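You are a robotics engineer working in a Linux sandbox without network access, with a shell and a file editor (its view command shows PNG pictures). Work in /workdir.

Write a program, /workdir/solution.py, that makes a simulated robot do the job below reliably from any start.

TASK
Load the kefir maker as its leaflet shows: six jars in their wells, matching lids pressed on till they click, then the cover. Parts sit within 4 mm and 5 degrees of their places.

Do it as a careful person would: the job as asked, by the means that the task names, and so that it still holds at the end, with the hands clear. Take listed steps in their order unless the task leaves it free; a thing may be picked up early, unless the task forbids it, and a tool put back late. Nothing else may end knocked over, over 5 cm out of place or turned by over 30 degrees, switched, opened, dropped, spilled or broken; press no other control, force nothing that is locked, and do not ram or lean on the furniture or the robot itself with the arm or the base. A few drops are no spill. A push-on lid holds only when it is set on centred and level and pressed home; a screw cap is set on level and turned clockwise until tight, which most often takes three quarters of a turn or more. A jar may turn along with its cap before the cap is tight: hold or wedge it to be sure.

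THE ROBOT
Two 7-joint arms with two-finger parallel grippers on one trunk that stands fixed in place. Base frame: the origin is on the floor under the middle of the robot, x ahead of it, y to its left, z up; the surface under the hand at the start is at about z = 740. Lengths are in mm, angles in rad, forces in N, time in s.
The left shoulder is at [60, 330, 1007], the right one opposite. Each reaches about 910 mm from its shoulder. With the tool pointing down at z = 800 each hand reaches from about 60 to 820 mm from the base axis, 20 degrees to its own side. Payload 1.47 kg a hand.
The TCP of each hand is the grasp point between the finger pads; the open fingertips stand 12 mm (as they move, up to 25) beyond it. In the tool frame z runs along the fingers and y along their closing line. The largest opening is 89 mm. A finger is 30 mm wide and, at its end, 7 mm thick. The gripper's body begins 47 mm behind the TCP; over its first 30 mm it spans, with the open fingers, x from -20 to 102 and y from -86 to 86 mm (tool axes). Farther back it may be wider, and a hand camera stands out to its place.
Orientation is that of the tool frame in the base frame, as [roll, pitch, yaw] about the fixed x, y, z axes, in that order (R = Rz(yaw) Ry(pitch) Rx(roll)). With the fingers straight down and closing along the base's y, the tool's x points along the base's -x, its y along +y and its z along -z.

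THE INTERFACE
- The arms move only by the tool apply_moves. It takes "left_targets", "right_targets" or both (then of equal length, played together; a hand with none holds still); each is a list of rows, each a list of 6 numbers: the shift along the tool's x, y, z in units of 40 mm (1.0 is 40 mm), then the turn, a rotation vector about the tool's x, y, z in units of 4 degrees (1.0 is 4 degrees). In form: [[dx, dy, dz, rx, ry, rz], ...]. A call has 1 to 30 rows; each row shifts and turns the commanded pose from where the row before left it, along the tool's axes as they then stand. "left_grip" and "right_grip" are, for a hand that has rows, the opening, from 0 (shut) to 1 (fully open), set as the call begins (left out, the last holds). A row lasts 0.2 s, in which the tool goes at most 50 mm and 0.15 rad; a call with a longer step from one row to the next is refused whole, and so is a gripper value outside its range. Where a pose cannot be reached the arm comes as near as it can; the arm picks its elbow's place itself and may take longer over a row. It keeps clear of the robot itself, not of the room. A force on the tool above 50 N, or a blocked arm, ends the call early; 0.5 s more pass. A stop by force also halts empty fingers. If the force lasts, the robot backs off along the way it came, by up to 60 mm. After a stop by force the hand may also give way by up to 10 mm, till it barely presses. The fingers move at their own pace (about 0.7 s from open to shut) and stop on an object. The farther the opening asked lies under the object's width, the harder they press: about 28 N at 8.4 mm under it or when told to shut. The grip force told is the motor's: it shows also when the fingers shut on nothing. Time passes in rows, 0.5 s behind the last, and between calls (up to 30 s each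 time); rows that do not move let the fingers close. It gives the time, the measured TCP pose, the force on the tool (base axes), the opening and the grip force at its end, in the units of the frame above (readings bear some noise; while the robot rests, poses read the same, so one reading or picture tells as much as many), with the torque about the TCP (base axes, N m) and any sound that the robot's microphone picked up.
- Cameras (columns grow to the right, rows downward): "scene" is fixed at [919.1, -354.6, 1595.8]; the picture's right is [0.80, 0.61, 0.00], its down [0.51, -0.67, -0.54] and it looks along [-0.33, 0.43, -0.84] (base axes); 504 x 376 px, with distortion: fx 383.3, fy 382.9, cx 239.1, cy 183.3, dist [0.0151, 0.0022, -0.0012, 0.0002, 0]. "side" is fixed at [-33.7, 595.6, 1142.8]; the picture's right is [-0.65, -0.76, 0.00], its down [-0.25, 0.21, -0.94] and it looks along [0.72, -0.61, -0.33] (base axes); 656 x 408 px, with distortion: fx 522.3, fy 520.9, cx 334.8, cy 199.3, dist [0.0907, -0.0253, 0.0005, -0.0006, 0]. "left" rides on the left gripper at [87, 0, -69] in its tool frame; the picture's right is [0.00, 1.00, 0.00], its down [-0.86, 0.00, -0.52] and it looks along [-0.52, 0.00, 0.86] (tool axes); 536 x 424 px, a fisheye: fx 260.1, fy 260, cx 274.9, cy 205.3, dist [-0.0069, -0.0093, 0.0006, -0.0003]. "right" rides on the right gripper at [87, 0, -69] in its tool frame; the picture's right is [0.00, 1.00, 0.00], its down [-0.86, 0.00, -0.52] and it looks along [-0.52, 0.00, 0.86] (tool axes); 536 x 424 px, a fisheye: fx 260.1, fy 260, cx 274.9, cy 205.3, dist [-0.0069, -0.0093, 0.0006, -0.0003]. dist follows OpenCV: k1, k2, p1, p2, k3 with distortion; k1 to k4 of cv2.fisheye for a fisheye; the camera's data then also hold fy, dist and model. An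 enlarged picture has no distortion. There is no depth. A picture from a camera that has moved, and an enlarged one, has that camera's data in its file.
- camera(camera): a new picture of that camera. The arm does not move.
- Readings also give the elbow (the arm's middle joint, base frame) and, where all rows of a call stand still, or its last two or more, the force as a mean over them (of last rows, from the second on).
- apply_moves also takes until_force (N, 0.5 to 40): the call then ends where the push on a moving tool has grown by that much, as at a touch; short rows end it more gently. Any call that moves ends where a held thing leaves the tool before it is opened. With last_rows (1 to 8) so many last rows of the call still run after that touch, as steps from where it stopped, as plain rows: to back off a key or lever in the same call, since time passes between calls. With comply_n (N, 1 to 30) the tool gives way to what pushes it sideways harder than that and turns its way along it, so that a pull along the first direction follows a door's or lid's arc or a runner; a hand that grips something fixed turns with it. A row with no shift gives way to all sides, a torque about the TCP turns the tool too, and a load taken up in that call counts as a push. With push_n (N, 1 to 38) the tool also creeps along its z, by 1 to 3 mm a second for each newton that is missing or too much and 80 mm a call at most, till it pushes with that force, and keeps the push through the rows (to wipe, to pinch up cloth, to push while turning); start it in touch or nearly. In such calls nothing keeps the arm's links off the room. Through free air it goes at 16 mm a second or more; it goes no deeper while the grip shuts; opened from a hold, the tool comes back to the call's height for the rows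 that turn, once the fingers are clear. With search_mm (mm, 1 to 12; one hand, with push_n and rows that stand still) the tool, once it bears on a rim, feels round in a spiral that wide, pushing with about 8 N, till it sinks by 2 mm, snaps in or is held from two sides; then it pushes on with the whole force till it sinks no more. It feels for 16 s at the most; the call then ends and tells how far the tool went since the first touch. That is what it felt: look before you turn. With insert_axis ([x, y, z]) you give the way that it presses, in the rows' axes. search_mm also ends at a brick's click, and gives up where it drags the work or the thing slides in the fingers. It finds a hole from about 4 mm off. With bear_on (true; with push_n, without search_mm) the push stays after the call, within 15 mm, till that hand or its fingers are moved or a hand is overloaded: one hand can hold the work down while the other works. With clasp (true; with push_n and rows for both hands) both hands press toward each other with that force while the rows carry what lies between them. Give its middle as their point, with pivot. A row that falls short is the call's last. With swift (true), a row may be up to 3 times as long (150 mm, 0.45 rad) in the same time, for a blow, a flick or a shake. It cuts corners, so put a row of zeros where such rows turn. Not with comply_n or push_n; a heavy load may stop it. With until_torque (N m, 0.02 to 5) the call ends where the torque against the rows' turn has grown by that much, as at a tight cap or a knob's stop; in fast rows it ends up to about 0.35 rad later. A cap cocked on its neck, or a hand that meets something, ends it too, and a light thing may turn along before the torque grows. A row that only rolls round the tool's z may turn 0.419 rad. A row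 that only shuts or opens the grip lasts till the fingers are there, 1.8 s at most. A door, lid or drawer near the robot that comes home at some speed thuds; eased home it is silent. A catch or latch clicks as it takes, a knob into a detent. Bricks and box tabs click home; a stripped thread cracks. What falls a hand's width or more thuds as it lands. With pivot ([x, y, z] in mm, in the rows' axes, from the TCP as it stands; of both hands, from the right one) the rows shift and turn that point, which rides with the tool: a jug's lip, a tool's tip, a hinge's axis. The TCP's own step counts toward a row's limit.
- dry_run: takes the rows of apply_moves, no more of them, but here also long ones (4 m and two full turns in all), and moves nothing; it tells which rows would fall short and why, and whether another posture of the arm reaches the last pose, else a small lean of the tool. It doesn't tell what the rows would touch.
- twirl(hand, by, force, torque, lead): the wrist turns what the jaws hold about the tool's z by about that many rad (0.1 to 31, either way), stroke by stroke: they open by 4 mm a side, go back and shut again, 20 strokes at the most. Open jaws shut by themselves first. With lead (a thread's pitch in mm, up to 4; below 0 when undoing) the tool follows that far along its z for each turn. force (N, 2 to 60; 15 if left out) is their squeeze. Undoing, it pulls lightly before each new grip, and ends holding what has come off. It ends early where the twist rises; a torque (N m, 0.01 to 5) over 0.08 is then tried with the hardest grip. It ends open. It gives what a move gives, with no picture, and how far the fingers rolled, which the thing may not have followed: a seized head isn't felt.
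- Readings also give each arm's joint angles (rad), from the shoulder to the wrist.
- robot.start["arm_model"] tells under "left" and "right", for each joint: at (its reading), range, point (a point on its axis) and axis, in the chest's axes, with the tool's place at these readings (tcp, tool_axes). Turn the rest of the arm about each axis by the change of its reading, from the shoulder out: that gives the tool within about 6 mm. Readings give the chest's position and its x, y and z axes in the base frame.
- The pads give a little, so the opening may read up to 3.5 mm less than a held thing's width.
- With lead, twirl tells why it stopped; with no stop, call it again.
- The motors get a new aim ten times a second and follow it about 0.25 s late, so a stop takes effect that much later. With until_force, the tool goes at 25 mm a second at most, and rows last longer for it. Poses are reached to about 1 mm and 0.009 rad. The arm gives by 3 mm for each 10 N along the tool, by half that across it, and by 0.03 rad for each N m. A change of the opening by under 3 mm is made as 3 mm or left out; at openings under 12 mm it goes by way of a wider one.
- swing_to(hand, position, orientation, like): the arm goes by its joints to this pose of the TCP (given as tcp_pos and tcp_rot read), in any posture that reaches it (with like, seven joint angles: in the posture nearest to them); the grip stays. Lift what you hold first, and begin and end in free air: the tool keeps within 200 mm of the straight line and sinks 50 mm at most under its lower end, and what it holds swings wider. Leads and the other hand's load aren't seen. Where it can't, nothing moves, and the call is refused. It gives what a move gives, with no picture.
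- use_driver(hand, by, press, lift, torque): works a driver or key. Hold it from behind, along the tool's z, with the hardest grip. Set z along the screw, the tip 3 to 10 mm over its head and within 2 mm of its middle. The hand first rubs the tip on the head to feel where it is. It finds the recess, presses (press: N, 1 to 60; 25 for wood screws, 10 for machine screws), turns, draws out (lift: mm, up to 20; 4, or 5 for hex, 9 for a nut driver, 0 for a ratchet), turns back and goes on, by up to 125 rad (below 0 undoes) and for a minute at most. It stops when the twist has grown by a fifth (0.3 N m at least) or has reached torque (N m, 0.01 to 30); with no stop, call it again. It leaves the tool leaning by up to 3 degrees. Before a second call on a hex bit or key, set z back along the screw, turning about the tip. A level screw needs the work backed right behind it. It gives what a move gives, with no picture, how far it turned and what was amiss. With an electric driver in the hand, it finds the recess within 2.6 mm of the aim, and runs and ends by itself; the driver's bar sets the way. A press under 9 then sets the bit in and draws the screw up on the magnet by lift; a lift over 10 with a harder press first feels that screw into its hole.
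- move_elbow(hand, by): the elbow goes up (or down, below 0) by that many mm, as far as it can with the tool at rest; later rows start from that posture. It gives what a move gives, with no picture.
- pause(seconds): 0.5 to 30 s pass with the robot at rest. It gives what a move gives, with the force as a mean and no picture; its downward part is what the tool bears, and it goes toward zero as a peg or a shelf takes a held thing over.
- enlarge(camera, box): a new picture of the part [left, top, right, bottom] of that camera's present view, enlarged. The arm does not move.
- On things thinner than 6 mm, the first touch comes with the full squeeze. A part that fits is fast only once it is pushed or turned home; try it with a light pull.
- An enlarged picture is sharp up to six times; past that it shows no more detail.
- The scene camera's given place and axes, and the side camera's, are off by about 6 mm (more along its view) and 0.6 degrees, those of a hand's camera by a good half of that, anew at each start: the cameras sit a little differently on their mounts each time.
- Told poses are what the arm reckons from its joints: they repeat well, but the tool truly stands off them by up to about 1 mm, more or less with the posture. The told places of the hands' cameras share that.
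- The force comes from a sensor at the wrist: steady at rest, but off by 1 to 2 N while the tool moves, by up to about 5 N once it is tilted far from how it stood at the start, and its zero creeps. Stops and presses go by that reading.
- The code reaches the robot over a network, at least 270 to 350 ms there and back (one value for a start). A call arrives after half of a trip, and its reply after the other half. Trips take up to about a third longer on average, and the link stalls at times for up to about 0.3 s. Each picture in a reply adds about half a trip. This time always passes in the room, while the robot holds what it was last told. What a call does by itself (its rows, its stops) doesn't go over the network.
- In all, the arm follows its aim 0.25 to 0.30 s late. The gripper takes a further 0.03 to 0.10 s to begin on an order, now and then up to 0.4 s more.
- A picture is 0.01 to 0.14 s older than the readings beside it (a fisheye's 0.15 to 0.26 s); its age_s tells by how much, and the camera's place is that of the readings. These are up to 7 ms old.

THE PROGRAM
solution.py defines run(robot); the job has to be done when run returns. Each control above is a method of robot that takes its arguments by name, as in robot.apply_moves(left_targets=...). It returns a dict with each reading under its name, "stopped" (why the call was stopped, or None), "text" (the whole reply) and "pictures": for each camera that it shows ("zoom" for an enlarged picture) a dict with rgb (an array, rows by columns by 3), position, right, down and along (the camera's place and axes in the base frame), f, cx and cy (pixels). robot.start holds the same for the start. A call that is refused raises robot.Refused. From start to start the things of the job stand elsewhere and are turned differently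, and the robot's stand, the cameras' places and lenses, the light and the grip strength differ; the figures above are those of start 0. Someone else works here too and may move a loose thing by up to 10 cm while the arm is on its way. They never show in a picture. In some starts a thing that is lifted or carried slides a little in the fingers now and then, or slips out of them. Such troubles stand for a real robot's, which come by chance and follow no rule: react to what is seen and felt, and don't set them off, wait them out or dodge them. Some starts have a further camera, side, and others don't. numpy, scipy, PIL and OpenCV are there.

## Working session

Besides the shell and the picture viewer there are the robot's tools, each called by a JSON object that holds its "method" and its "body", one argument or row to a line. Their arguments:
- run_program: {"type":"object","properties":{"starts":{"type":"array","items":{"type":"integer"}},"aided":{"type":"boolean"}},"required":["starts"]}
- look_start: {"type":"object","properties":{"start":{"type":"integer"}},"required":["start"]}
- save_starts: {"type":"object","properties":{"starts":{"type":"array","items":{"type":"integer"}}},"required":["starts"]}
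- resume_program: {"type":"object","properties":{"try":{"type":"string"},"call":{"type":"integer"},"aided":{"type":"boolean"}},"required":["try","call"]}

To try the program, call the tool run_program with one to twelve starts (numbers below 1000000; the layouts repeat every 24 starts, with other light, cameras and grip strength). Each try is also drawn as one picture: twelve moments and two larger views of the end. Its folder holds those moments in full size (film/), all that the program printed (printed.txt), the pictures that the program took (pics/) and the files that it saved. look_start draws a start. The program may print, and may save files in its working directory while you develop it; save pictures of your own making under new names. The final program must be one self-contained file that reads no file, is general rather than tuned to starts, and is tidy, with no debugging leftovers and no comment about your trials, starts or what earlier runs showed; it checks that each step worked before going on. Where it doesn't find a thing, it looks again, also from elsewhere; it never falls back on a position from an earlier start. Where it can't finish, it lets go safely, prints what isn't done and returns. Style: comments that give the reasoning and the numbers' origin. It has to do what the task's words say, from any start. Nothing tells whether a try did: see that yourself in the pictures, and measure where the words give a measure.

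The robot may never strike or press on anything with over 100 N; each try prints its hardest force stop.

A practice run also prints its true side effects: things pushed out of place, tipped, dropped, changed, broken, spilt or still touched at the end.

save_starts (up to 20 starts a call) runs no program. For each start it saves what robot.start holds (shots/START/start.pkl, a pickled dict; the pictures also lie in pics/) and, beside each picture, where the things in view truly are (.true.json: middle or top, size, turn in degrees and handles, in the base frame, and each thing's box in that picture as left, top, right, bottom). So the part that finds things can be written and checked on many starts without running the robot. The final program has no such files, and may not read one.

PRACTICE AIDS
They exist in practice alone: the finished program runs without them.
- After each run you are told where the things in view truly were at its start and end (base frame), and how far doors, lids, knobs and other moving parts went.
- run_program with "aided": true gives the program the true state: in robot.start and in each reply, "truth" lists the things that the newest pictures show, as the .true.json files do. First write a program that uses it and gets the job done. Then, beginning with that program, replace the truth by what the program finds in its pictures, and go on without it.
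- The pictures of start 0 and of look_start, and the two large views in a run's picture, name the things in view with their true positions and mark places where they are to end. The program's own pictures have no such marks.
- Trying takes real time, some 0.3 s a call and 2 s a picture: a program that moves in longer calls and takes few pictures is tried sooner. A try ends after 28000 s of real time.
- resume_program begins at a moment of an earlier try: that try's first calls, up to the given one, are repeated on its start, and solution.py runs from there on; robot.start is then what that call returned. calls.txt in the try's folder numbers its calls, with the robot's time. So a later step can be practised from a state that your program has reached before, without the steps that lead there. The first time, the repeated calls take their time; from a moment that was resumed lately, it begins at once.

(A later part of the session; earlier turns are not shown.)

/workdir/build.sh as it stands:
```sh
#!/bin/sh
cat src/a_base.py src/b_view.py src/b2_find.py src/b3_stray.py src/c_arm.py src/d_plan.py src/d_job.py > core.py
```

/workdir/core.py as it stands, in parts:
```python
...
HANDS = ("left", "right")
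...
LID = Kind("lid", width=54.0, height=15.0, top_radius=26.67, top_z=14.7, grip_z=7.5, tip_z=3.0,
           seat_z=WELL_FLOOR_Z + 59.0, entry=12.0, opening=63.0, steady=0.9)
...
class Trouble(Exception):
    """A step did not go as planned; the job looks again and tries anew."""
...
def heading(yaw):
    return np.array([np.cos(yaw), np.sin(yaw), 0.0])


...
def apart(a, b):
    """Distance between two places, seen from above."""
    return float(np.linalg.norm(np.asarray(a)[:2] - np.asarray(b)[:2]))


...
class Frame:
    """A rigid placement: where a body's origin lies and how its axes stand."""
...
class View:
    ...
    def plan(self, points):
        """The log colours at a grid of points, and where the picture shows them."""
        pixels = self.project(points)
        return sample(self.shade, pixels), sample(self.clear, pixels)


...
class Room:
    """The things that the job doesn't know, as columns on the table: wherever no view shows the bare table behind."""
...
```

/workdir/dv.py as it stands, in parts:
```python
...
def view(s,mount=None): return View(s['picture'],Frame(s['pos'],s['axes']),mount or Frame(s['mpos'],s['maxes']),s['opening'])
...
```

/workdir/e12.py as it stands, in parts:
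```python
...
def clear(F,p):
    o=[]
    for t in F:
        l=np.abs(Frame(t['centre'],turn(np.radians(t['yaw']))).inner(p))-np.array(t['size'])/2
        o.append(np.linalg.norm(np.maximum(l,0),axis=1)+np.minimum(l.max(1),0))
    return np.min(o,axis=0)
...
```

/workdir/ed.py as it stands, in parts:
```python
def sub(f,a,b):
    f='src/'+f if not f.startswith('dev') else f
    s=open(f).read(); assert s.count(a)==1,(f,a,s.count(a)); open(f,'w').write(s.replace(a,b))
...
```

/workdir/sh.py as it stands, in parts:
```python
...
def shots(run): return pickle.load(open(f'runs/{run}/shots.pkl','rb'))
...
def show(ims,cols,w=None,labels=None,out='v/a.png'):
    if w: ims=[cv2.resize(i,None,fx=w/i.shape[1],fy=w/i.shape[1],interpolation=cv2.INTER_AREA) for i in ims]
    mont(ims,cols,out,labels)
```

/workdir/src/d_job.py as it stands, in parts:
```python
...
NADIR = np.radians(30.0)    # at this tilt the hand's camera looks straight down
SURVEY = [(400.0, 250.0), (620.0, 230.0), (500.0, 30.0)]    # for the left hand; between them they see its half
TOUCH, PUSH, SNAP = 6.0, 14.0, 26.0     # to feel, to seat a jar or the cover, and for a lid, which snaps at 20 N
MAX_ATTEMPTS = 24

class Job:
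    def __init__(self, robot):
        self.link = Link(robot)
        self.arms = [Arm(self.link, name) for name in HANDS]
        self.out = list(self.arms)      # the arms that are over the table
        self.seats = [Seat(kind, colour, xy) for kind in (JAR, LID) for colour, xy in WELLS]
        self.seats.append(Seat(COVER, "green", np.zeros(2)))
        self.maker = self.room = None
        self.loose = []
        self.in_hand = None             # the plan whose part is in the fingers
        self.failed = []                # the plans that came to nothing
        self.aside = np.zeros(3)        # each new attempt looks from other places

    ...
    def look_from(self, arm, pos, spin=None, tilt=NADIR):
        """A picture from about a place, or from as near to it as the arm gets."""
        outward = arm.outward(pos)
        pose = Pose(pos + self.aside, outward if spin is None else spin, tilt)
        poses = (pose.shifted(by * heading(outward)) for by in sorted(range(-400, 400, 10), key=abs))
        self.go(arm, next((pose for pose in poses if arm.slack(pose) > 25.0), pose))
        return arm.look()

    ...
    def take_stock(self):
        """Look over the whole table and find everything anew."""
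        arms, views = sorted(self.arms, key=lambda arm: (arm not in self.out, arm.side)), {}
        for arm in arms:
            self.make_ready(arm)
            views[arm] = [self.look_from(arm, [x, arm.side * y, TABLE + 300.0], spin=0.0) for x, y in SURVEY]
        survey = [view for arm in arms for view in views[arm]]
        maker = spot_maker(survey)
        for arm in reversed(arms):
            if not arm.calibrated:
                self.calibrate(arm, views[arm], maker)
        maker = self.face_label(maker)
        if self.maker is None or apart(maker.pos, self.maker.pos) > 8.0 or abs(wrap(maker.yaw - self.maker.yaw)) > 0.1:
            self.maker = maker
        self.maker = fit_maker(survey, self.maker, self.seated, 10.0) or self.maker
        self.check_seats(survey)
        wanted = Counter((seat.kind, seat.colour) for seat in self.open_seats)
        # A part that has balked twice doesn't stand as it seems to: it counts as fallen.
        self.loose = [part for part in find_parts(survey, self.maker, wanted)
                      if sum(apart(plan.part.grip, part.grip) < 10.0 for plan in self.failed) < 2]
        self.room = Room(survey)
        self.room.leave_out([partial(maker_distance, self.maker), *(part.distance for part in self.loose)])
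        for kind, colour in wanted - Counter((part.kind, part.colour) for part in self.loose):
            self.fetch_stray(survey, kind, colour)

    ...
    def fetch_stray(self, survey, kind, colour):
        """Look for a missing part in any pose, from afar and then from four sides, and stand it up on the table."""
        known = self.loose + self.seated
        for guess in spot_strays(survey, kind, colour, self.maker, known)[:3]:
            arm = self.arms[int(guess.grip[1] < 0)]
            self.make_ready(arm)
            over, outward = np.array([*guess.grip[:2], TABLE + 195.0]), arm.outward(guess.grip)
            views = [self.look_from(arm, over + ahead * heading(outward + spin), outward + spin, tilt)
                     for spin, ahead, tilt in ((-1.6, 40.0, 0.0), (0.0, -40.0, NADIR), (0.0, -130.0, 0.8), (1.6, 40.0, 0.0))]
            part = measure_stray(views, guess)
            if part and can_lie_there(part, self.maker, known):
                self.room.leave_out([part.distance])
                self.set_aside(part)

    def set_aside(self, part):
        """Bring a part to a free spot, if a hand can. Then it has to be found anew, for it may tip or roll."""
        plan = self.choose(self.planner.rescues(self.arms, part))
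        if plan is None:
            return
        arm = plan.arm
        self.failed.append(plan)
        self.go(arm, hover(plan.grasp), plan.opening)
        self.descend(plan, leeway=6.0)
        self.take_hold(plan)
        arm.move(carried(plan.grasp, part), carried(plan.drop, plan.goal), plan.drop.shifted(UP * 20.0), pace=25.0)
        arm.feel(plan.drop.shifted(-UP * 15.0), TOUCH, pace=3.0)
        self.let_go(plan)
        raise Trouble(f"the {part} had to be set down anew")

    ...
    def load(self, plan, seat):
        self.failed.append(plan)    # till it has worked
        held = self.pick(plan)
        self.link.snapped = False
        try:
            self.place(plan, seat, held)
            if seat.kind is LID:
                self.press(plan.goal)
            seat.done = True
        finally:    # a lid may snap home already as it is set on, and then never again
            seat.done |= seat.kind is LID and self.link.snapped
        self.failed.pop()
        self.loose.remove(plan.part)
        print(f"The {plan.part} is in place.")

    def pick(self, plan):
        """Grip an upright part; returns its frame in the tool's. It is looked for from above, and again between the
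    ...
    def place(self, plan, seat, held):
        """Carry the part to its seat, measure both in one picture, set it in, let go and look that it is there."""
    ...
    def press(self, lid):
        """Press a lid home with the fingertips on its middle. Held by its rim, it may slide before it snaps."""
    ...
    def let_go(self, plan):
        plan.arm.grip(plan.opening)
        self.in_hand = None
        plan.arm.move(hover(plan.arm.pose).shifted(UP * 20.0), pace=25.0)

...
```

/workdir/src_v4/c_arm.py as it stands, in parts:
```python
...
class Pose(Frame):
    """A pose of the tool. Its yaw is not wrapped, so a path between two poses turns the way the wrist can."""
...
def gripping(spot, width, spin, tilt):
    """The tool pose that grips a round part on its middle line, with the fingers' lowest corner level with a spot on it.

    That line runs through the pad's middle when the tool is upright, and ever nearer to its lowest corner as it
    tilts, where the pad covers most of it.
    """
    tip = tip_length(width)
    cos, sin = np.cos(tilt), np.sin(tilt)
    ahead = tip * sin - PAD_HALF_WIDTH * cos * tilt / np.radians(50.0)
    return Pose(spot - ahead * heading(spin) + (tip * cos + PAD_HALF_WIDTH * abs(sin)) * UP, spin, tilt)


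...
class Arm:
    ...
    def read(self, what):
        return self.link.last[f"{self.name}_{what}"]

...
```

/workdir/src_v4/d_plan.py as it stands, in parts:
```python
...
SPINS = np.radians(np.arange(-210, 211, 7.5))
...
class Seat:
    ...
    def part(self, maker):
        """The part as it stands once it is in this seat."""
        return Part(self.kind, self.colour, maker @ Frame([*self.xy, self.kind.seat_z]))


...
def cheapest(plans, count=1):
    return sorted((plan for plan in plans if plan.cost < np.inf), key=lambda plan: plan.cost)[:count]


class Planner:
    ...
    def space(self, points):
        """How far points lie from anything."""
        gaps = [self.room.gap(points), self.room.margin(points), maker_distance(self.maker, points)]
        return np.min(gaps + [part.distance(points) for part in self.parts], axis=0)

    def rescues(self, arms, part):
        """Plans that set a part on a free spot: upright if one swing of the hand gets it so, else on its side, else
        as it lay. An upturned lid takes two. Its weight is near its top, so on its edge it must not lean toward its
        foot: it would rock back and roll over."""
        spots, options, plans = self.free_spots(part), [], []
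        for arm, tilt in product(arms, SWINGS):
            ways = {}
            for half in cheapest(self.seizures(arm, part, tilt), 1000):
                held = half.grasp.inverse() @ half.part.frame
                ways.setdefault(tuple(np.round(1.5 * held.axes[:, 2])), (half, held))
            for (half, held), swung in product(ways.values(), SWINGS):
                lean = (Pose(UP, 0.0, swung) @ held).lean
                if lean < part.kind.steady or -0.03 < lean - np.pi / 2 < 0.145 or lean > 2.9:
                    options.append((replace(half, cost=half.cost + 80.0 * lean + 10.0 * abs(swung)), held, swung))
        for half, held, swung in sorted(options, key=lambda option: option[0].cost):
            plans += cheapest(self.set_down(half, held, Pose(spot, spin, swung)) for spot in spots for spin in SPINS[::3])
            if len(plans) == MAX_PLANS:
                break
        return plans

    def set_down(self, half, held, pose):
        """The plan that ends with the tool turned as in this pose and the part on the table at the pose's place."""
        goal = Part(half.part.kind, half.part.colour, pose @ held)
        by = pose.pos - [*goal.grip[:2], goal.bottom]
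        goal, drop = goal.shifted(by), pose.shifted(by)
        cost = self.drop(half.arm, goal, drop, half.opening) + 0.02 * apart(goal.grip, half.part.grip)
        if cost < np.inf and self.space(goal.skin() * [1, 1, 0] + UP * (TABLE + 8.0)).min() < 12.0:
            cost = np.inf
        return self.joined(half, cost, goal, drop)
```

```bash
cd /workdir; python3 - <<'E'
from ed import sub
sub('c_arm.py','''"""The tool pose that grips a round part on its middle line, with the fingers' lowest corner level with a spot on it.
''','''"""The tool pose that grips a round part on its middle line, the fingers' lowest corner level with a spot on it.
''')
sub('d_job.py','''            views = [self.look_from(arm, over + ahead * heading(outward + spin), outward + spin, tilt)
                     for spin, ahead, tilt in ((-1.6, 40.0, 0.0), (0.0, -40.0, NADIR), (0.0, -130.0, 0.8), (1.6, 40.0, 0.0))]
''','''            views = [self.look_from(arm, over + ahead * heading(outward + spin), outward + spin, tilt)
                     for spin, ahead, tilt in ROUND_LOOK]
''')
sub('d_job.py','''TOUCH, PUSH, SNAP =''','''ROUND_LOOK = [(-1.6, 40.0, 0.0), (0.0, -40.0, NADIR), (0.0, -130.0, 0.8), (1.6, 40.0, 0.0)]     # spin, mm ahead, tilt
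TOUCH, PUSH, SNAP =''')
sub('d_plan.py','''            plans += cheapest(self.set_down(half, held, Pose(spot, spin, swung)) for spot in spots for spin in SPINS[::3])
''','''            poses = (Pose(spot, spin, swung) for spot, spin in product(spots, SPINS[::3]))
            plans += cheapest(self.set_down(half, held, pose) for pose in poses)
''')
s=open('src/c_arm.py').read(); open('src/c_arm.py','w').write('\n'+s)
E
sh build.sh; cat > e26.py <<'E'
from dv import *
import glob
ims=[];lab=[]
for d in sorted(glob.glob('runs/026*')+glob.glob('runs/019*')):
    run=d[5:]; S=shots(run); mounts={h:[s for s in S if s['hand']==h][-1] for h in HANDS}
    V=[view(s,Frame(mounts[s['hand']]['mpos'],mounts[s['hand']]['maxes'])) for s in [s for s in S if s['tag']=='take_stock'][:6]]
    room=Room(V); h=room.filled.sum(0); im=np.dstack([np.uint8(220-h*28)]*3); im[room.inland<=20,0]=255; im[room.inland<=20,1:]=150
    ims.append(np.ascontiguousarray(im[::-1,::-1])); lab.append(run[9:])
show(ims,6,labels=lab)
E
python3 e26.py
```

```text
(no output)
```

View /workdir/v/a.png

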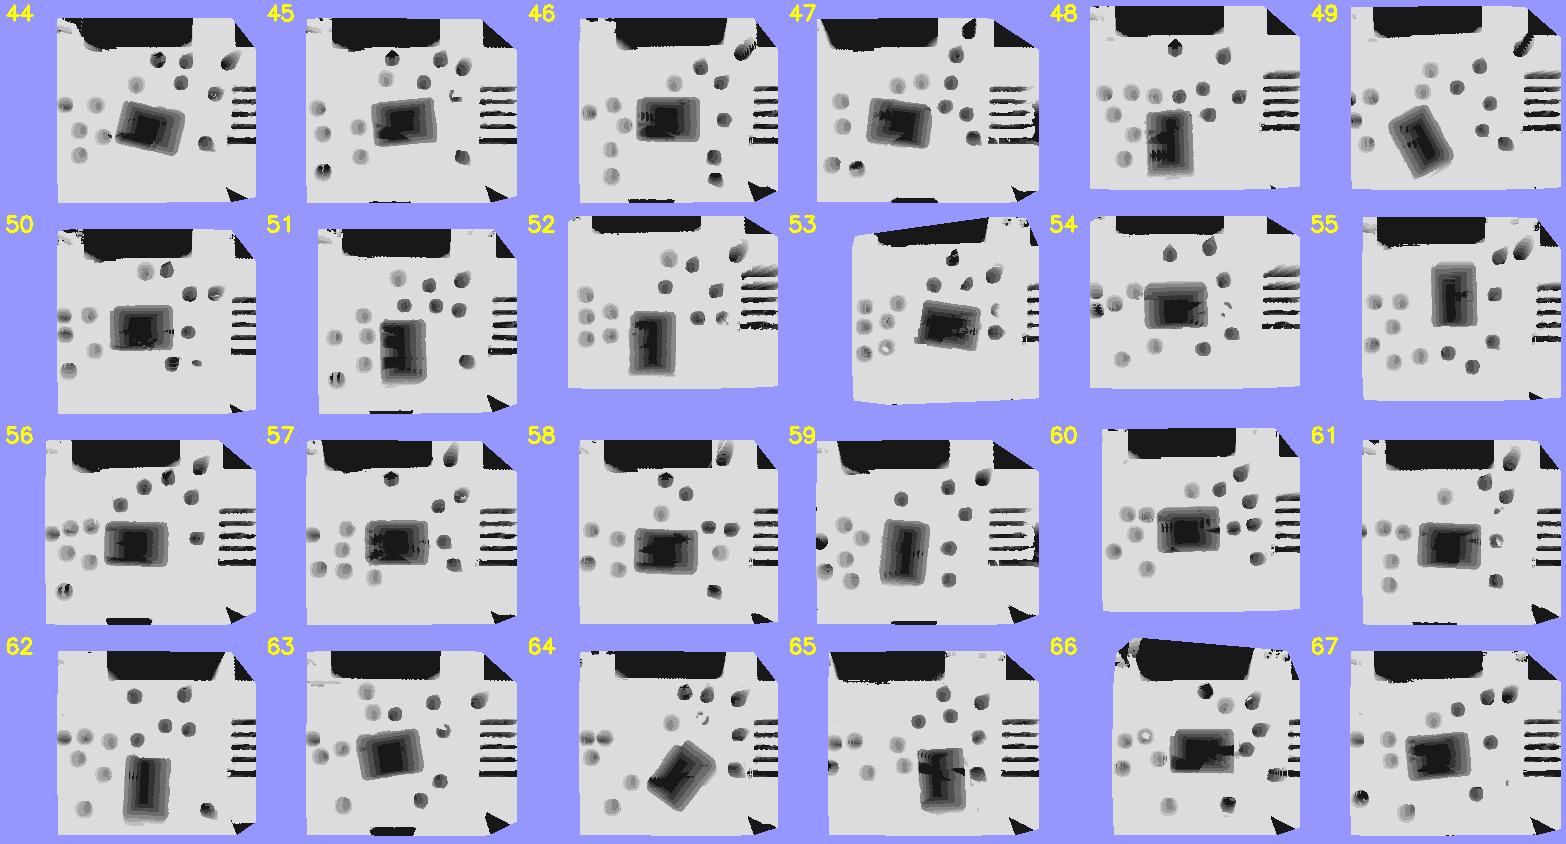

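```bash
cd /workdir; rm -rf src_v5; cp -r src src_v5; cat slip.sh dev_slip.py; sh slip.sh "jar=0.3, lid=0.6, cover=0.8" 4
```

```text
#!/bin/sh
sh build.sh; (cat core.py dev_wrap.py; sed -e "s/@ODDS@/$1/; s/@N@/$2/" dev_slip.py) > solution.py

# ---- forced drops during the carry
MAX_ATTEMPTS = 30
ODDS = dict(@ODDS@); LEFT = [@N@]
rng = np.random.default_rng()
_place = Job.place
def _place2(self, plan, seat, held):
    if LEFT[0] and rng.random() < ODDS.get(seat.kind.name, 0):
        LEFT[0] -= 1; arm = plan.arm
        frames = arm.steps([carried(plan.grasp, plan.part), sighting(plan.drop, plan.goal)], 30.0)
        k = int(rng.integers(4, len(frames) + 1))
        arm.play(frames[:k]); log("DROP", plan.part, k, len(frames), arm.tool.pos); _brief.append("DROP")
        arm.play((frames[k:] + frames[-1:] * 3)[:3], 89.0); arm.wake(); arm.grip(0.0)
        raise Trouble("drop")
    _place(self, plan, seat, held)
Job.place = _place2
_ms = measure_stray
def measure_stray(views, part):
    r = _ms(views, part); T = [t for s in _shots[-4:] for t in s["truth"] or [] if t["name"] != "kefir maker"]
    if T:
        t = min(T, key=lambda t: np.linalg.norm(np.array(t["centre"]) - (r or part).frame.outer(UP * part.kind.height / 2)))
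        log("   truth", t["name"], t["centre"], t["tilt"], "err", r and (r.frame.outer(UP * r.kind.height / 2) - t["centre"]))
        _brief.append("%s %s/%s z%d" % (part.kind.name, t["tilt"], r and round(np.degrees(r.frame.lean)), t["foot_top_z"][0] - 740))
    return r
_p2 = print
def print(*a):
    n = len(_brief); _p2(*a)
    if "drop." in a[0] or "anew" in a[0]: del _brief[n:]
```

{"method": "run_program", "body": {
  "starts": [35,36,39,40,41,42],
  "aided": true
}}

```text
start 35: the program ran to its end; ended at 1128 s after 505 calls; force stops 0; side effects: none; picture: runs/027_start35/film.png
truly, at the start (base frame, mm): kefir maker middle [502.0, 35.0, 767.0], turned -6.0 degrees; kefir maker cover middle [738.0, 278.0, 782.0], turned -89.0 degrees; cherry kefir jar middle [759.0, -140.0, 775.0], turned 126.0 degrees; cherry kefir jar middle [516.0, -144.0, 775.0], turned 20.0 degrees; plain kefir jar middle [652.0, -208.0, 775.0], turned 29.0 degrees; plain kefir jar middle [713.0, 48.0, 775.0], turned -179.0 degrees; apricot kefir jar middle [390.0, -143.0, 775.0], turned 166.0 degrees; apricot kefir jar middle [794.0, -278.0, 775.0], turned 102.0 degrees; kefir jar lid middle [610.0, 278.0, 747.0], turned 90.0 degrees; kefir jar lid middle [385.0, 250.0, 747.0], turned 65.0 degrees; kefir jar lid middle [557.0, 206.0, 747.0], turned -3.0 degrees; kefir jar lid middle [545.0, 377.0, 747.0], turned -109.0 degrees; kefir jar lid middle [422.0, 355.0, 747.0], turned 54.0 degrees; kefir jar lid middle [471.0, 271.0, 747.0], turned -93.0 degrees; corner post middle [460.0, -312.0, 797.0], turned -90.0 degrees; corner post middle [460.0, -354.0, 797.0], turned -90.0 degrees
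truly, at the end (base frame, mm): kefir maker middle [502.0, 35.0, 767.0], turned -6.0 degrees; kefir maker cover middle [502.0, 35.0, 829.0], turned 175.0 degrees; cherry kefir jar middle [426.0, 6.0, 793.0], turned 126.0 degrees; cherry kefir jar middle [435.0, 79.0, 793.0], turned 15.0 degrees; plain kefir jar middle [499.0, -1.0, 793.0], turned 29.0 degrees; plain kefir jar middle [506.0, 71.0, 793.0], turned 146.0 degrees; apricot kefir jar middle [570.0, -9.0, 793.0], turned 166.0 degrees; apricot kefir jar middle [577.0, 64.0, 793.0], turned 132.0 degrees; kefir jar lid middle [426.0, 6.0, 825.0], turned 52.0 degrees; kefir jar lid middle [435.0, 79.0, 825.0], turned 105.0 degrees; kefir jar lid middle [499.0, -1.0, 825.0], turned -5.0 degrees; kefir jar lid middle [506.0, 71.0, 825.0], turned -109.0 degrees; kefir jar lid middle [577.0, 64.0, 825.0], turned 54.0 degrees; kefir jar lid middle [570.0, -9.0, 825.0], turned -93.0 degrees; corner post middle [460.0, -438.0, 797.0], turned -90.0 degrees; corner post middle [460.0, -396.0, 797.0], turned -90.0 degrees
DROP | DROP | jar 90/92 z-8 | 453:fingers met something on their way to white  | DROP | jar 90/85 z-8 | DROP | 1127:The kefir maker is loaded and covered. | elbow 1107

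start 36: the program ran to its end; ended at 3098 s after 1207 calls; force stops 0; side effects: none; picture: runs/027_start36/film.png
truly, at the start (base frame, mm): kefir maker middle [591.0, -59.0, 767.0], turned -89.0 degrees; kefir maker cover middle [788.0, 154.0, 782.0], turned -89.0 degrees; cherry kefir jar middle [701.0, -301.0, 775.0], turned 17.0 degrees; cherry kefir jar middle [814.0, -265.0, 775.0], turned 63.0 degrees; plain kefir jar middle [611.0, -315.0, 775.0], turned -94.0 degrees; plain kefir jar middle [750.0, -182.0, 775.0], turned 166.0 degrees; apricot kefir jar middle [596.0, -238.0, 775.0], turned 9.0 degrees; apricot kefir jar middle [474.0, -331.0, 775.0], turned -8.0 degrees; kefir jar lid middle [572.0, 156.0, 747.0], turned 101.0 degrees; kefir jar lid middle [433.0, 110.0, 747.0], turned 51.0 degrees; kefir jar lid middle [748.0, -71.0, 747.0], turned -87.0 degrees; kefir jar lid middle [655.0, 189.0, 747.0], turned 82.0 degrees; kefir jar lid middle [503.0, 243.0, 747.0], turned 0.0 degrees; kefir jar lid middle [652.0, 112.0, 747.0], turned 90.0 degrees; corner post middle [510.0, -412.0, 797.0], turned -90.0 degrees; corner post middle [510.0, -454.0, 797.0], turned -90.0 degrees
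truly, at the end (base frame, mm): kefir maker middle [591.0, -59.0, 767.0], turned -89.0 degrees; kefir maker cover middle [788.0, 154.0, 782.0], turned -89.0 degrees; cherry kefir jar middle [554.0, 12.0, 793.0], turned 14.0 degrees; cherry kefir jar middle [451.0, -221.0, 775.0], turned -4.0 degrees; plain kefir jar middle [611.0, -315.0, 775.0], turned -94.0 degrees; plain kefir jar middle [750.0, -182.0, 775.0], turned 166.0 degrees; apricot kefir jar middle [596.0, -238.0, 775.0], turned 9.0 degrees; apricot kefir jar middle [474.0, -331.0, 775.0], turned -8.0 degrees; kefir jar lid middle [572.0, 156.0, 747.0], turned 101.0 degrees; kefir jar lid middle [433.0, 110.0, 747.0], turned 51.0 degrees; kefir jar lid middle [748.0, -71.0, 747.0], turned -87.0 degrees; kefir jar lid middle [655.0, 189.0, 747.0], turned 82.0 degrees; kefir jar lid middle [503.0, 243.0, 747.0], turned 0.0 degrees; kefir jar lid middle [652.0, 112.0, 747.0], turned 90.0 degrees; corner post middle [510.0, -454.0, 797.0], turned -90.0 degrees; corner post middle [510.0, -412.0, 797.0], turned -90.0 degrees
DROP | jar 0/3 z55 | DROP | DROP | jar 0/2 z0 | jar 0/1 z0 | jar 0/1 z0 | jar 0/2 z0 | jar 0/1 z0 | jar 0/2 z0 | jar 0/2 z0 | jar 0/0 z0 | jar 0/2 z0 | jar 0/1 z0 | jar 0/1 z0 | jar 0/1 z0 | DROP | jar 60/58 z26 | jar 0/1 z0 | jar 0/0 z0 | jar 0/1 z0 | jar 0/1 z0 | jar 0/1 z0 | jar 0/1 z0 | jar 0/1 z0 | jar 0/3 z0 | jar 0/1 z0 | jar 0/1 z0 | jar 0/1 z0 | jar 0/1 z0 | 3098:Not in place: pink jar, white jar, white jar | elbow 1130

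start 39: the program ran to its end; ended at 3063 s after 1217 calls; force stops 0; side effects: none; picture: runs/027_start39/film.png
truly, at the start (base frame, mm): kefir maker middle [538.0, 6.0, 767.0], turned -81.0 degrees; kefir maker cover middle [737.0, 290.0, 782.0], turned 87.0 degrees; cherry kefir jar middle [742.0, -167.0, 775.0], turned 31.0 degrees; cherry kefir jar middle [353.0, -117.0, 775.0], turned 177.0 degrees; plain kefir jar middle [430.0, -196.0, 775.0], turned -14.0 degrees; plain kefir jar middle [698.0, -14.0, 775.0], turned -54.0 degrees; apricot kefir jar middle [630.0, -207.0, 775.0], turned 149.0 degrees; apricot kefir jar middle [748.0, -347.0, 775.0], turned 176.0 degrees; kefir jar lid middle [704.0, 74.0, 747.0], turned -90.0 degrees; kefir jar lid middle [528.0, 284.0, 747.0], turned 94.0 degrees; kefir jar lid middle [559.0, 199.0, 747.0], turned 161.0 degrees; kefir jar lid middle [600.0, 317.0, 747.0], turned 89.0 degrees; kefir jar lid middle [332.0, 193.0, 747.0], turned 68.0 degrees; kefir jar lid middle [787.0, 100.0, 747.0], turned 70.0 degrees; corner post middle [460.0, -362.0, 797.0], turned -90.0 degrees; corner post middle [460.0, -404.0, 797.0], turned -90.0 degrees
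truly, at the end (base frame, mm): kefir maker middle [538.0, 6.0, 767.0], turned -81.0 degrees; kefir maker cover middle [737.0, 290.0, 782.0], turned 87.0 degrees; cherry kefir jar middle [491.0, 73.0, 793.0], turned 37.0 degrees; cherry kefir jar middle [562.0, 82.0, 793.0], turned 177.0 degrees; plain kefir jar middle [503.0, 1.0, 793.0], turned -15.0 degrees; plain kefir jar middle [573.0, 11.0, 793.0], turned -51.0 degrees; apricot kefir jar middle [513.0, -71.0, 793.0], turned 144.0 degrees; apricot kefir jar middle [585.0, -59.0, 793.0], turned -76.0 degrees; kefir jar lid middle [562.0, 82.0, 825.0], turned -89.0 degrees; kefir jar lid middle [442.0, 259.0, 747.0], turned -14.0 degrees; kefir jar lid middle [559.0, 199.0, 747.0], turned 161.0 degrees; kefir jar lid middle [600.0, 317.0, 747.0], turned 89.0 degrees; kefir jar lid middle [332.0, 193.0, 747.0], turned 68.0 degrees; kefir jar lid middle [787.0, 100.0, 747.0], turned 70.0 degrees; corner post middle [460.0, -446.0, 797.0], turned -90.0 degrees; corner post middle [460.0, -488.0, 797.0], turned -90.0 degrees
140:pink jar is not where it was. | 274:held thing left tool; commanded pose is now  | DROP | jar 90/88 z-5 | jar 90/89 z-6 | DROP | jar 90/90 z-8 | DROP | 982:pink lid lies upside down. | 1078:pink lid lies upside down. | lid 180/180 z0 | lid 90/93 z-2 | DROP | 1408:pink lid lies upside down. | 1462:pink lid lies upside down. | lid 180/180 z0 | lid 90/86 z-1 | lid 0/0 z0 | lid 0/0 z0 | lid 0/0 z0 | lid 0/0 z0 | lid 0/0 z0 | lid 0/0 z0 | 2311:held thing left tool; commanded pose is now  | lid 0/0 z0 | lid 0/0 z0 | lid 0/0 z0 | lid 0/0 z0 | lid 0/0 z0 | lid 0/0 z0 | lid 0/0 z0 | 3062:Not in place: pink lid, white lid, white lid | elbow 1000

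start 40: the program ran to its end; ended at 1228 s after 548 calls; force stops 0; side effects: none; picture: runs/027_start40/film.png
truly, at the start (base frame, mm): kefir maker middle [455.0, -115.0, 767.0], turned 143.0 degrees; kefir maker cover middle [739.0, 150.0, 782.0], turned -95.0 degrees; cherry kefir jar middle [757.0, -343.0, 775.0], turned -93.0 degrees; cherry kefir jar middle [782.0, -128.0, 775.0], turned -158.0 degrees; plain kefir jar middle [617.0, -343.0, 775.0], turned 175.0 degrees; plain kefir jar middle [771.0, -216.0, 775.0], turned 11.0 degrees; apricot kefir jar middle [681.0, -198.0, 775.0], turned 171.0 degrees; apricot kefir jar middle [476.0, -330.0, 775.0], turned -47.0 degrees; kefir jar lid middle [602.0, 190.0, 747.0], turned 90.0 degrees; kefir jar lid middle [523.0, 245.0, 747.0], turned 94.0 degrees; kefir jar lid middle [423.0, 85.0, 747.0], turned 75.0 degrees; kefir jar lid middle [602.0, 262.0, 747.0], turned 92.0 degrees; kefir jar lid middle [326.0, 162.0, 747.0], turned -31.0 degrees; kefir jar lid middle [662.0, -76.0, 747.0], turned 19.0 degrees; corner post middle [460.0, -538.0, 797.0], turned -90.0 degrees; corner post middle [460.0, -496.0, 797.0], turned -90.0 degrees
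truly, at the end (base frame, mm): kefir maker middle [455.0, -115.0, 767.0], turned 143.0 degrees; kefir maker cover middle [456.0, -115.0, 829.0], turned -37.0 degrees; cherry kefir jar middle [534.0, -130.0, 793.0], turned 13.0 degrees; cherry kefir jar middle [491.0, -187.0, 793.0], turned -158.0 degrees; plain kefir jar middle [433.0, -144.0, 793.0], turned 118.0 degrees; plain kefir jar middle [476.0, -86.0, 793.0], turned 27.0 degrees; apricot kefir jar middle [420.0, -42.0, 793.0], turned 170.0 degrees; apricot kefir jar middle [376.0, -101.0, 793.0], turned -6.0 degrees; kefir jar lid middle [491.0, -187.0, 825.0], turned 52.0 degrees; kefir jar lid middle [534.0, -130.0, 825.0], turned 94.0 degrees; kefir jar lid middle [433.0, -144.0, 825.0], turned 56.0 degrees; kefir jar lid middle [476.0, -86.0, 825.0], turned 91.0 degrees; kefir jar lid middle [420.0, -42.0, 825.0], turned -31.0 degrees; kefir jar lid middle [376.0, -101.0, 825.0], turned 19.0 degrees; corner post middle [460.0, -454.0, 797.0], turned -90.0 degrees; corner post middle [460.0, -412.0, 797.0], turned -90.0 degrees
DROP | jar 90/83 z-10 | jar 90/85 z-9 | DROP | jar 90/84 z-4 | DROP | DROP | 1106:held thing left tool; commanded pose is now  | 1227:The kefir maker is loaded and covered. | elbow 1145

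start 41: the program ran to its end; ended at 1142 s after 512 calls; force stops 0; side effects: none; picture: runs/027_start41/film.png
truly, at the start (base frame, mm): kefir maker middle [440.0, -115.0, 767.0], turned -177.0 degrees; kefir maker cover middle [730.0, 186.0, 782.0], turned -89.0 degrees; cherry kefir jar middle [775.0, -120.0, 775.0], turned 155.0 degrees; cherry kefir jar middle [459.0, -256.0, 775.0], turned -9.0 degrees; plain kefir jar middle [668.0, -21.0, 775.0], turned 94.0 degrees; plain kefir jar middle [743.0, -272.0, 775.0], turned 161.0 degrees; apricot kefir jar middle [688.0, -149.0, 775.0], turned 63.0 degrees; apricot kefir jar middle [602.0, -262.0, 775.0], turned -97.0 degrees; kefir jar lid middle [591.0, 235.0, 747.0], turned 66.0 degrees; kefir jar lid middle [483.0, 334.0, 747.0], turned 74.0 degrees; kefir jar lid middle [491.0, 37.0, 747.0], turned -174.0 degrees; kefir jar lid middle [582.0, 318.0, 747.0], turned 86.0 degrees; kefir jar lid middle [462.0, 182.0, 747.0], turned -82.0 degrees; kefir jar lid middle [575.0, 63.0, 747.0], turned 32.0 degrees; corner post middle [460.0, -362.0, 797.0], turned -90.0 degrees; corner post middle [460.0, -404.0, 797.0], turned -90.0 degrees
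truly, at the end (base frame, mm): kefir maker middle [440.0, -115.0, 767.0], turned -177.0 degrees; kefir maker cover middle [440.0, -116.0, 829.0], turned -177.0 degrees; cherry kefir jar middle [513.0, -147.0, 793.0], turned -168.0 degrees; cherry kefir jar middle [511.0, -77.0, 793.0], turned 60.0 degrees; plain kefir jar middle [437.0, -79.0, 793.0], turned 94.0 degrees; plain kefir jar middle [441.0, -150.0, 793.0], turned 163.0 degrees; apricot kefir jar middle [370.0, -156.0, 793.0], turned -31.0 degrees; apricot kefir jar middle [366.0, -84.0, 793.0], turned -98.0 degrees; kefir jar lid middle [511.0, -77.0, 825.0], turned 50.0 degrees; kefir jar lid middle [513.0, -147.0, 825.0], turned 74.0 degrees; kefir jar lid middle [437.0, -79.0, 825.0], turned 162.0 degrees; kefir jar lid middle [441.0, -150.0, 825.0], turned 87.0 degrees; kefir jar lid middle [366.0, -84.0, 825.0], turned -83.0 degrees; kefir jar lid middle [370.0, -156.0, 826.0], turned 32.0 degrees; corner post middle [460.0, -446.0, 797.0], turned -90.0 degrees; corner post middle [460.0, -488.0, 797.0], turned -90.0 degrees
102:pink jar is not where it was. | DROP | jar 90/92 z-8 | DROP | DROP | jar 110/107 z-13 | DROP | 1141:The kefir maker is loaded and covered. | elbow 1056

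start 42: the program ran to its end; ended at 1380 s after 604 calls; force stops 0; side effects: none; picture: runs/027_start42/film.png
truly, at the start (base frame, mm): kefir maker middle [550.0, -110.0, 767.0], turned -90.0 degrees; kefir maker cover middle [740.0, 105.0, 782.0], turned -90.0 degrees; cherry kefir jar middle [556.0, -287.0, 775.0], turned -175.0 degrees; cherry kefir jar middle [633.0, -340.0, 775.0], turned -74.0 degrees; plain kefir jar middle [455.0, -392.0, 775.0], turned 169.0 degrees; plain kefir jar middle [742.0, -309.0, 775.0], turned 20.0 degrees; apricot kefir jar middle [337.0, -214.0, 775.0], turned -96.0 degrees; apricot kefir jar middle [788.0, -125.0, 775.0], turned -175.0 degrees; kefir jar lid middle [732.0, -205.0, 747.0], turned 166.0 degrees; kefir jar lid middle [480.0, 208.0, 747.0], turned -14.0 degrees; kefir jar lid middle [518.0, 65.0, 747.0], turned 101.0 degrees; kefir jar lid middle [590.0, 198.0, 747.0], turned 99.0 degrees; kefir jar lid middle [608.0, 116.0, 747.0], turned 160.0 degrees; kefir jar lid middle [329.0, 23.0, 747.0], turned 130.0 degrees; corner post middle [460.0, -462.0, 797.0], turned -90.0 degrees; corner post middle [460.0, -504.0, 797.0], turned -90.0 degrees
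truly, at the end (base frame, mm): kefir maker middle [550.0, -110.0, 767.0], turned -90.0 degrees; kefir maker cover middle [551.0, -111.0, 829.0], turned -90.0 degrees; cherry kefir jar middle [514.0, -38.0, 793.0], turned -175.0 degrees; cherry kefir jar middle [585.0, -38.0, 793.0], turned -75.0 degrees; plain kefir jar middle [515.0, -109.0, 793.0], turned 167.0 degrees; plain kefir jar middle [587.0, -110.0, 793.0], turned 8.0 degrees; apricot kefir jar middle [514.0, -183.0, 793.0], turned -96.0 degrees; apricot kefir jar middle [586.0, -182.0, 793.0], turned -67.0 degrees; kefir jar lid middle [514.0, -38.0, 825.0], turned -122.0 degrees; kefir jar lid middle [585.0, -38.0, 825.0], turned -13.0 degrees; kefir jar lid middle [515.0, -109.0, 825.0], turned 86.0 degrees; kefir jar lid middle [587.0, -110.0, 825.0], turned 99.0 degrees; kefir jar lid middle [586.0, -182.0, 825.0], turned 138.0 degrees; kefir jar lid middle [514.0, -183.0, 825.0], turned 129.0 degrees; corner post middle [460.0, -462.0, 797.0], turned -90.0 degrees; corner post middle [460.0, -504.0, 797.0], turned -90.0 degrees
DROP | DROP | jar 0/3 z55 | 520:yellow jar is not where it was. | DROP | DROP | 797:pink lid lies upside down. | 850:pink lid lies upside down. | lid 180/180 z0 | lid 90/90 z-5 | 1379:The kefir maker is loaded and covered. | elbow 1111
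```

```bash
cd /workdir; for r in 027_start36 027_start39; do echo == $r; grep -E "DROP|choose|Looking|truth|cannot" runs/$r/log.txt | sed 's/  */ /g' | cut -c1-175 | awk '$1>'$([ $r = 027_start36 ] && echo 0 || echo 1380) | head -34; done
```

```text
== 027_start36
 99.7 choose => plan 1 right pink jar[ 702. -300. 740.] P[ 702. -300. 806.5]/15/0 -> pink jar[625. 13.9 757.6] P[625. 13.9 824.1]/15/0
 114.2 DROP pink jar 15 19 [592.1 -86.7 911.8]
 118.4 ** Looking again, for drop.
 189.5 truth cherry kefir jar [594.0, -88.0, 830.0] 0 err [ 0.4 -0.7 0.2]
 200.5 choose => plan 10 right pink jar[594. -90.6 794.8] lean 3.2 P[594.5 -88.2 861.2]/-7/0 -> pink jar[ 449.6 -221.9 741.4] lean 3.2 P[ 450.1 -219.5 807.9]/-7/0
 220.3 ** Looking again, for the pink jar had to be set down anew.
 269.7 choose => plan 4 left pink jar[ 448. -220. 740.] P[ 448. -220. 806.5]/-53/0 -> pink jar[553.1 12.2 757.4] P[553.1 12.2 823.9]/-53/0
 283.8 DROP pink jar 5 18 [ 449.6 -219.9 903.6]
 288.1 ** Looking again, for drop.
 338.8 choose => plan 1 right pink jar[ 448. -220. 740.] P[ 448. -220. 806.5]/30/0 -> pink jar[625. 14.3 757.1] P[625. 14.3 823.6]/30/0
 351.1 DROP pink jar 6 16 [ 449.1 -220.6 911.8]
 356.8 ** Looking again, for drop.
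 431.7 truth cherry kefir jar [447.0, -224.0, 775.0] 0 err [-0.5 0.4 1.4]
 442.4 choose => plan 24 right pink jar[ 446.4 -222.4 740.9] lean 2.1 P[ 446.6 -224. 807.4]/82/0 -> pink jar[ 449.8 -218.7 740.9] lean 2.1 P[ 450. -220.3 807.4]/82/0
 463.2 ** Looking again, for the pink jar had to be set down anew.
 537.4 truth cherry kefir jar [450.0, -221.0, 775.0] 0 err [0.4 0.1 0.8]
 547.8 choose => plan 32 right pink jar[ 450.2 -220.6 740.3] lean 0.7 P[ 450.5 -221. 806.8]/-7/0 -> pink jar[ 449.8 -219.7 740.3] lean 0.7 P[ 450.1 -220.1 806.8]/-7/0
 567.1 ** Looking again, for the pink jar had to be set down anew.
 640.2 truth cherry kefir jar [450.0, -219.0, 775.0] 0 err [0.3 0.4 1.1]
 653.6 choose => plan 44 left pink jar[ 450.1 -219.4 740.6] lean 1.3 P[ 450.7 -217.6 809.4]/-112/10 -> pink jar[ 450. -220.8 740.6] lean 1.3 P[ 450.1 -218.9 809.4]/-98/10
 675.5 ** Looking again, for the pink jar had to be set down anew.
 748.8 truth cherry kefir jar [449.0, -220.0, 775.0] 0 err [-0.5 0.6 1.2]
 761.2 choose => plan 54 left pink jar[ 448. -218.6 740.8] lean 1.7 P[ 448. -219. 809.5]/-45/10 -> pink jar[ 449.5 -219.1 740.8] lean 1.7 P[ 449.5 -219.5 809.5]/-53/10
 782.4 ** Looking again, for the pink jar had to be set down anew.
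 858.2 truth cherry kefir jar [451.0, -221.0, 775.0] 0 err [0.1 0.4 0.9]
 868.2 choose => plan 62 right pink jar[ 451.2 -221.1 740.4] lean 0.9 P[ 451.1 -220.4 806.9]/15/0 -> pink jar[ 450.1 -220.6 740.4] lean 0.9 P[ 450. -219.9 806.9]/15/0
 887.7 ** Looking again, for the pink jar had to be set down anew.
 962.7 truth cherry kefir jar [449.0, -218.0, 775.0] 0 err [ 0.4 -0.3 1.2]
 975.2 choose => plan 81 left pink jar[ 448.7 -217.6 740.7] lean 1.6 P[ 449.5 -217.5 809.5]/-82/10 -> pink jar[ 449.2 -219.3 740.7] lean 1.6 P[ 449.9 -219.2 809.5]/-75/10
 996.3 ** Looking again, for the pink jar had to be set down anew.
1069.8 truth cherry kefir jar [451.0, -220.0, 775.0] 0 err [-0.2 0.4 1.4]
1079.7 choose => plan 92 right pink jar[ 450.3 -218.5 740.9] lean 2.0 P[ 450.9 -219.8 807.4]/22/0 -> pink jar[ 449.6 -218.8 740.9] lean 2.0 P[ 450.1 -220.3 807.4]/15/0
1099.3 ** Looking again, for the pink jar had to be set down anew.
1173.0 truth cherry kefir jar [450.0, -220.0, 775.0] 0 err [0. 0. 0.6]
== 027_start39
1404.1 choose => plan 11 left pink lid[388. 138. 740.] P[388. 138. 765.2]/-60/0 -> pink lid[491.1 71.5 817. ] P[491.1 71.5 842.3]/-38/0
1408.5 ** Looking again, for the pink lid lies upside down.
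1455.7 choose => plan 12 right pink lid[388. 140. 740.] P[388. 140. 765.2]/0/0 -> pink lid[491.2 71.3 817. ] P[491.2 71.3 842.2]/53/0
1462.3 ** Looking again, for the pink lid lies upside down.
1533.7 truth kefir jar lid [386.0, 138.0, 747.0] 180 err [-0.9 -0.7 0.5]
1544.0 choose => plan 187 left pink lid[385.1 137.3 755. ] lean 180.0 P[380. 128.5 767.1]/60/60 -> pink lid[443.8 266.5 766.8] lean 90.0 P[449.8 277. 777. ]/60/-30
1569.4 ** Looking again, for the pink lid had to be set down anew.
1641.4 truth kefir jar lid [437.0, 263.0, 767.0] 90 err [0.6 0.9 0.5]
1652.5 choose => plan 58 left pink lid[441.3 270.3 766.9] lean 85.9 P[430.7 252. 777.1]/60/70 -> pink lid[440.4 260.7 742.8] lean 5.9 P[443.6 266.2 765.4]/60/-10
1677.3 ** Looking again, for the pink lid had to be set down anew.
1749.3 truth kefir jar lid [439.0, 261.0, 747.0] 0 err [0.3 2.3 0.5]
1759.0 choose => plan 20 left pink lid[439.3 263.3 740. ] P[439.3 263.3 765.2]/-22/0 -> pink lid[440. 260. 740.] P[440. 260. 765.2]/-7/0
1781.5 ** Looking again, for the pink lid had to be set down anew.
1851.7 truth kefir jar lid [441.0, 260.0, 747.0] 0 err [0.2 0.9 0.5]
1861.0 choose => plan 47 left pink lid[441.2 260.9 740. ] P[441.2 260.9 765.2]/-15/0 -> pink lid[440. 260. 740.] P[440. 260. 765.2]/-7/0
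1882.8 ** Looking again, for the pink lid had to be set down anew.
1955.3 truth kefir jar lid [440.0, 260.0, 747.0] 0 err [1.4 1.2 0.5]
1967.9 choose => plan 46 right pink lid[441.4 261.2 740. ] P[441.6 260.3 767.5]/105/10 -> pink lid[440. 260. 740.] P[439.9 259.1 767.5]/82/10
1994.5 ** Looking again, for the pink lid had to be set down anew.
2066.8 truth kefir jar lid [441.0, 261.0, 747.0] 0 err [0.3 1.5 0.5]
2079.6 choose => plan 61 right pink lid[441.3 262.5 740. ] P[440.5 262. 767.5]/30/10 -> pink lid[440. 260. 740.] P[439.3 259.5 767.5]/38/10
2103.5 ** Looking again, for the pink lid had to be set down anew.
2174.9 truth kefir jar lid [440.0, 259.0, 747.0] 0 err [0.1 1.3 0.5]
2187.0 choose => plan 80 left pink lid[440.1 260.3 740. ] P[440.1 260.3 765.2]/-38/0 -> pink lid[450. 260. 740.] P[450. 260. 765.2]/-30/0
2208.5 ** Looking again, for the pink lid had to be set down anew.
2280.6 truth kefir jar lid [451.0, 260.0, 747.0] 0 err [-0.1 1.5 0.5]
2294.0 choose => plan 86 right pink lid[450.9 261.5 740. ] P[450.8 260.6 767.5]/82/10 -> pink lid[440. 260. 740.] P[439.9 259.1 767.5]/82/10
2311.2 ** Looking again, for the right arm stopped: stopped in row 15 (right hand): the held thing left the tool; the commanded pose is now the measured one.
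2383.7 truth kefir jar lid [445.0, 258.0, 747.0] 0 err [-0.4 1.6 0.5]
2393.8 choose => plan 101 left pink lid[444.6 259.6 740. ] P[444.6 259.6 765.2]/7/0 -> pink lid[440. 260. 740.] P[440. 260. 765.2]/-7/0
2416.1 ** Looking again, for the pink lid had to be set down anew.
2487.2 truth kefir jar lid [440.0, 261.0, 747.0] 0 err [0.3 1.7 0.5]
2500.7 choose => plan 113 right pink lid[440.3 262.7 740. ] P[440.6 261.9 767.5]/112/10 -> pink lid[440. 260. 740.] P[439.9 259.1 767.5]/82/10
2527.0 ** Looking again, for the pink lid had to be set down anew.
```

```bash
cd /workdir; python3 - <<'E'
from ed import sub
sub('d_job.py','''        self.failed = []                # the plans that came to nothing
''','''        self.failed = []                # the plans that didn't get their part into its seat
        self.balks = []                 # where loading a part came to nothing, since one was last set down anew
''')
sub('d_job.py','''if sum(apart(plan.part.grip, part.grip) < 10.0 for plan in self.failed) < 2]''','''if sum(apart(place, part.grip) < 10.0 for place in self.balks) < 2]''')
sub('d_job.py','''        self.let_go(plan)
        raise Trouble(f"the {part} had to be set down anew")''','''        self.balks.clear()
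        self.let_go(plan)
        raise Trouble(f"the {part} had to be set down anew")''')
sub('d_job.py','''        self.failed.append(plan)    # till it has worked
        held = self.pick(plan)
        self.link.snapped = False
        try:
            self.place(plan, seat, held)
            if seat.kind is LID:
                self.press(plan.goal)
            seat.done = True
        finally:    # a lid may snap home already as it is set on, and then never again
            seat.done |= seat.kind is LID and self.link.snapped
        self.failed.pop()
        self.loose.remove(plan.part)
''','''        self.link.snapped = False
        try:
            self.place(plan, seat, self.pick(plan))
            if seat.kind is LID:
                self.press(plan.goal)
        except Trouble:
            seat.done = seat.kind is LID and self.link.snapped      # a lid that has snapped is home all the same
            self.failed.append(plan)
            self.balks.append(plan.part.grip)
            raise
        seat.done = True
        self.loose.remove(plan.part)
''')
sub('d_plan.py','''        """The plan that ends with the tool turned as in this pose and the part on the table at the pose's place."""''','''        """The plan that ends with the tool turned as in this pose and the part on the table at the pose's place.
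        A place that has been used before costs more, for it may be what kept the part from being loaded."""''')
sub('d_plan.py','''        if cost < np.inf and self.space(''','''        cost += sum(10.0 for old in self.failed if apart(old.goal.grip, goal.grip) < 35.0)
        if cost < np.inf and self.space(''')
sub('d_job.py','MAX_ATTEMPTS = 24','MAX_ATTEMPTS = 30       # a slip takes one, a fallen jar up to three, an upturned lid five')
E
sh build.sh; python3 -c "import core"; awk 'length>120 {print FILENAME":"FNR": "length}' src/*.py; grep -E "LOW ELBOW" runs/027_start39/log.txt | sort -k5 | sed 's/  */ /g' | cut -c1-150 | head -4; sh slip.sh "jar=0.3, lid=0.6, cover=0.8" 4
```

```text
 624.4 LOW ELBOW right [190.2, -63.0, 1019.9] [684.9, -207.7, 798.9] [ 73.9 85.4 -78. 121.1 -29.7 -40.4 106.8]
 627.5 LOW ELBOW right [191.0, -63.1, 1000.0] [685.4, -207.2, 777.9] [ 73.7 89. -76.7 120. -26.5 -40.6 107.5]
 628.8 LOW ELBOW right [191.0, -63.1, 1000.0] [685.4, -207.3, 777.9] [ 73.7 89. -76.7 120. -26.6 -40.6 107.5]
```

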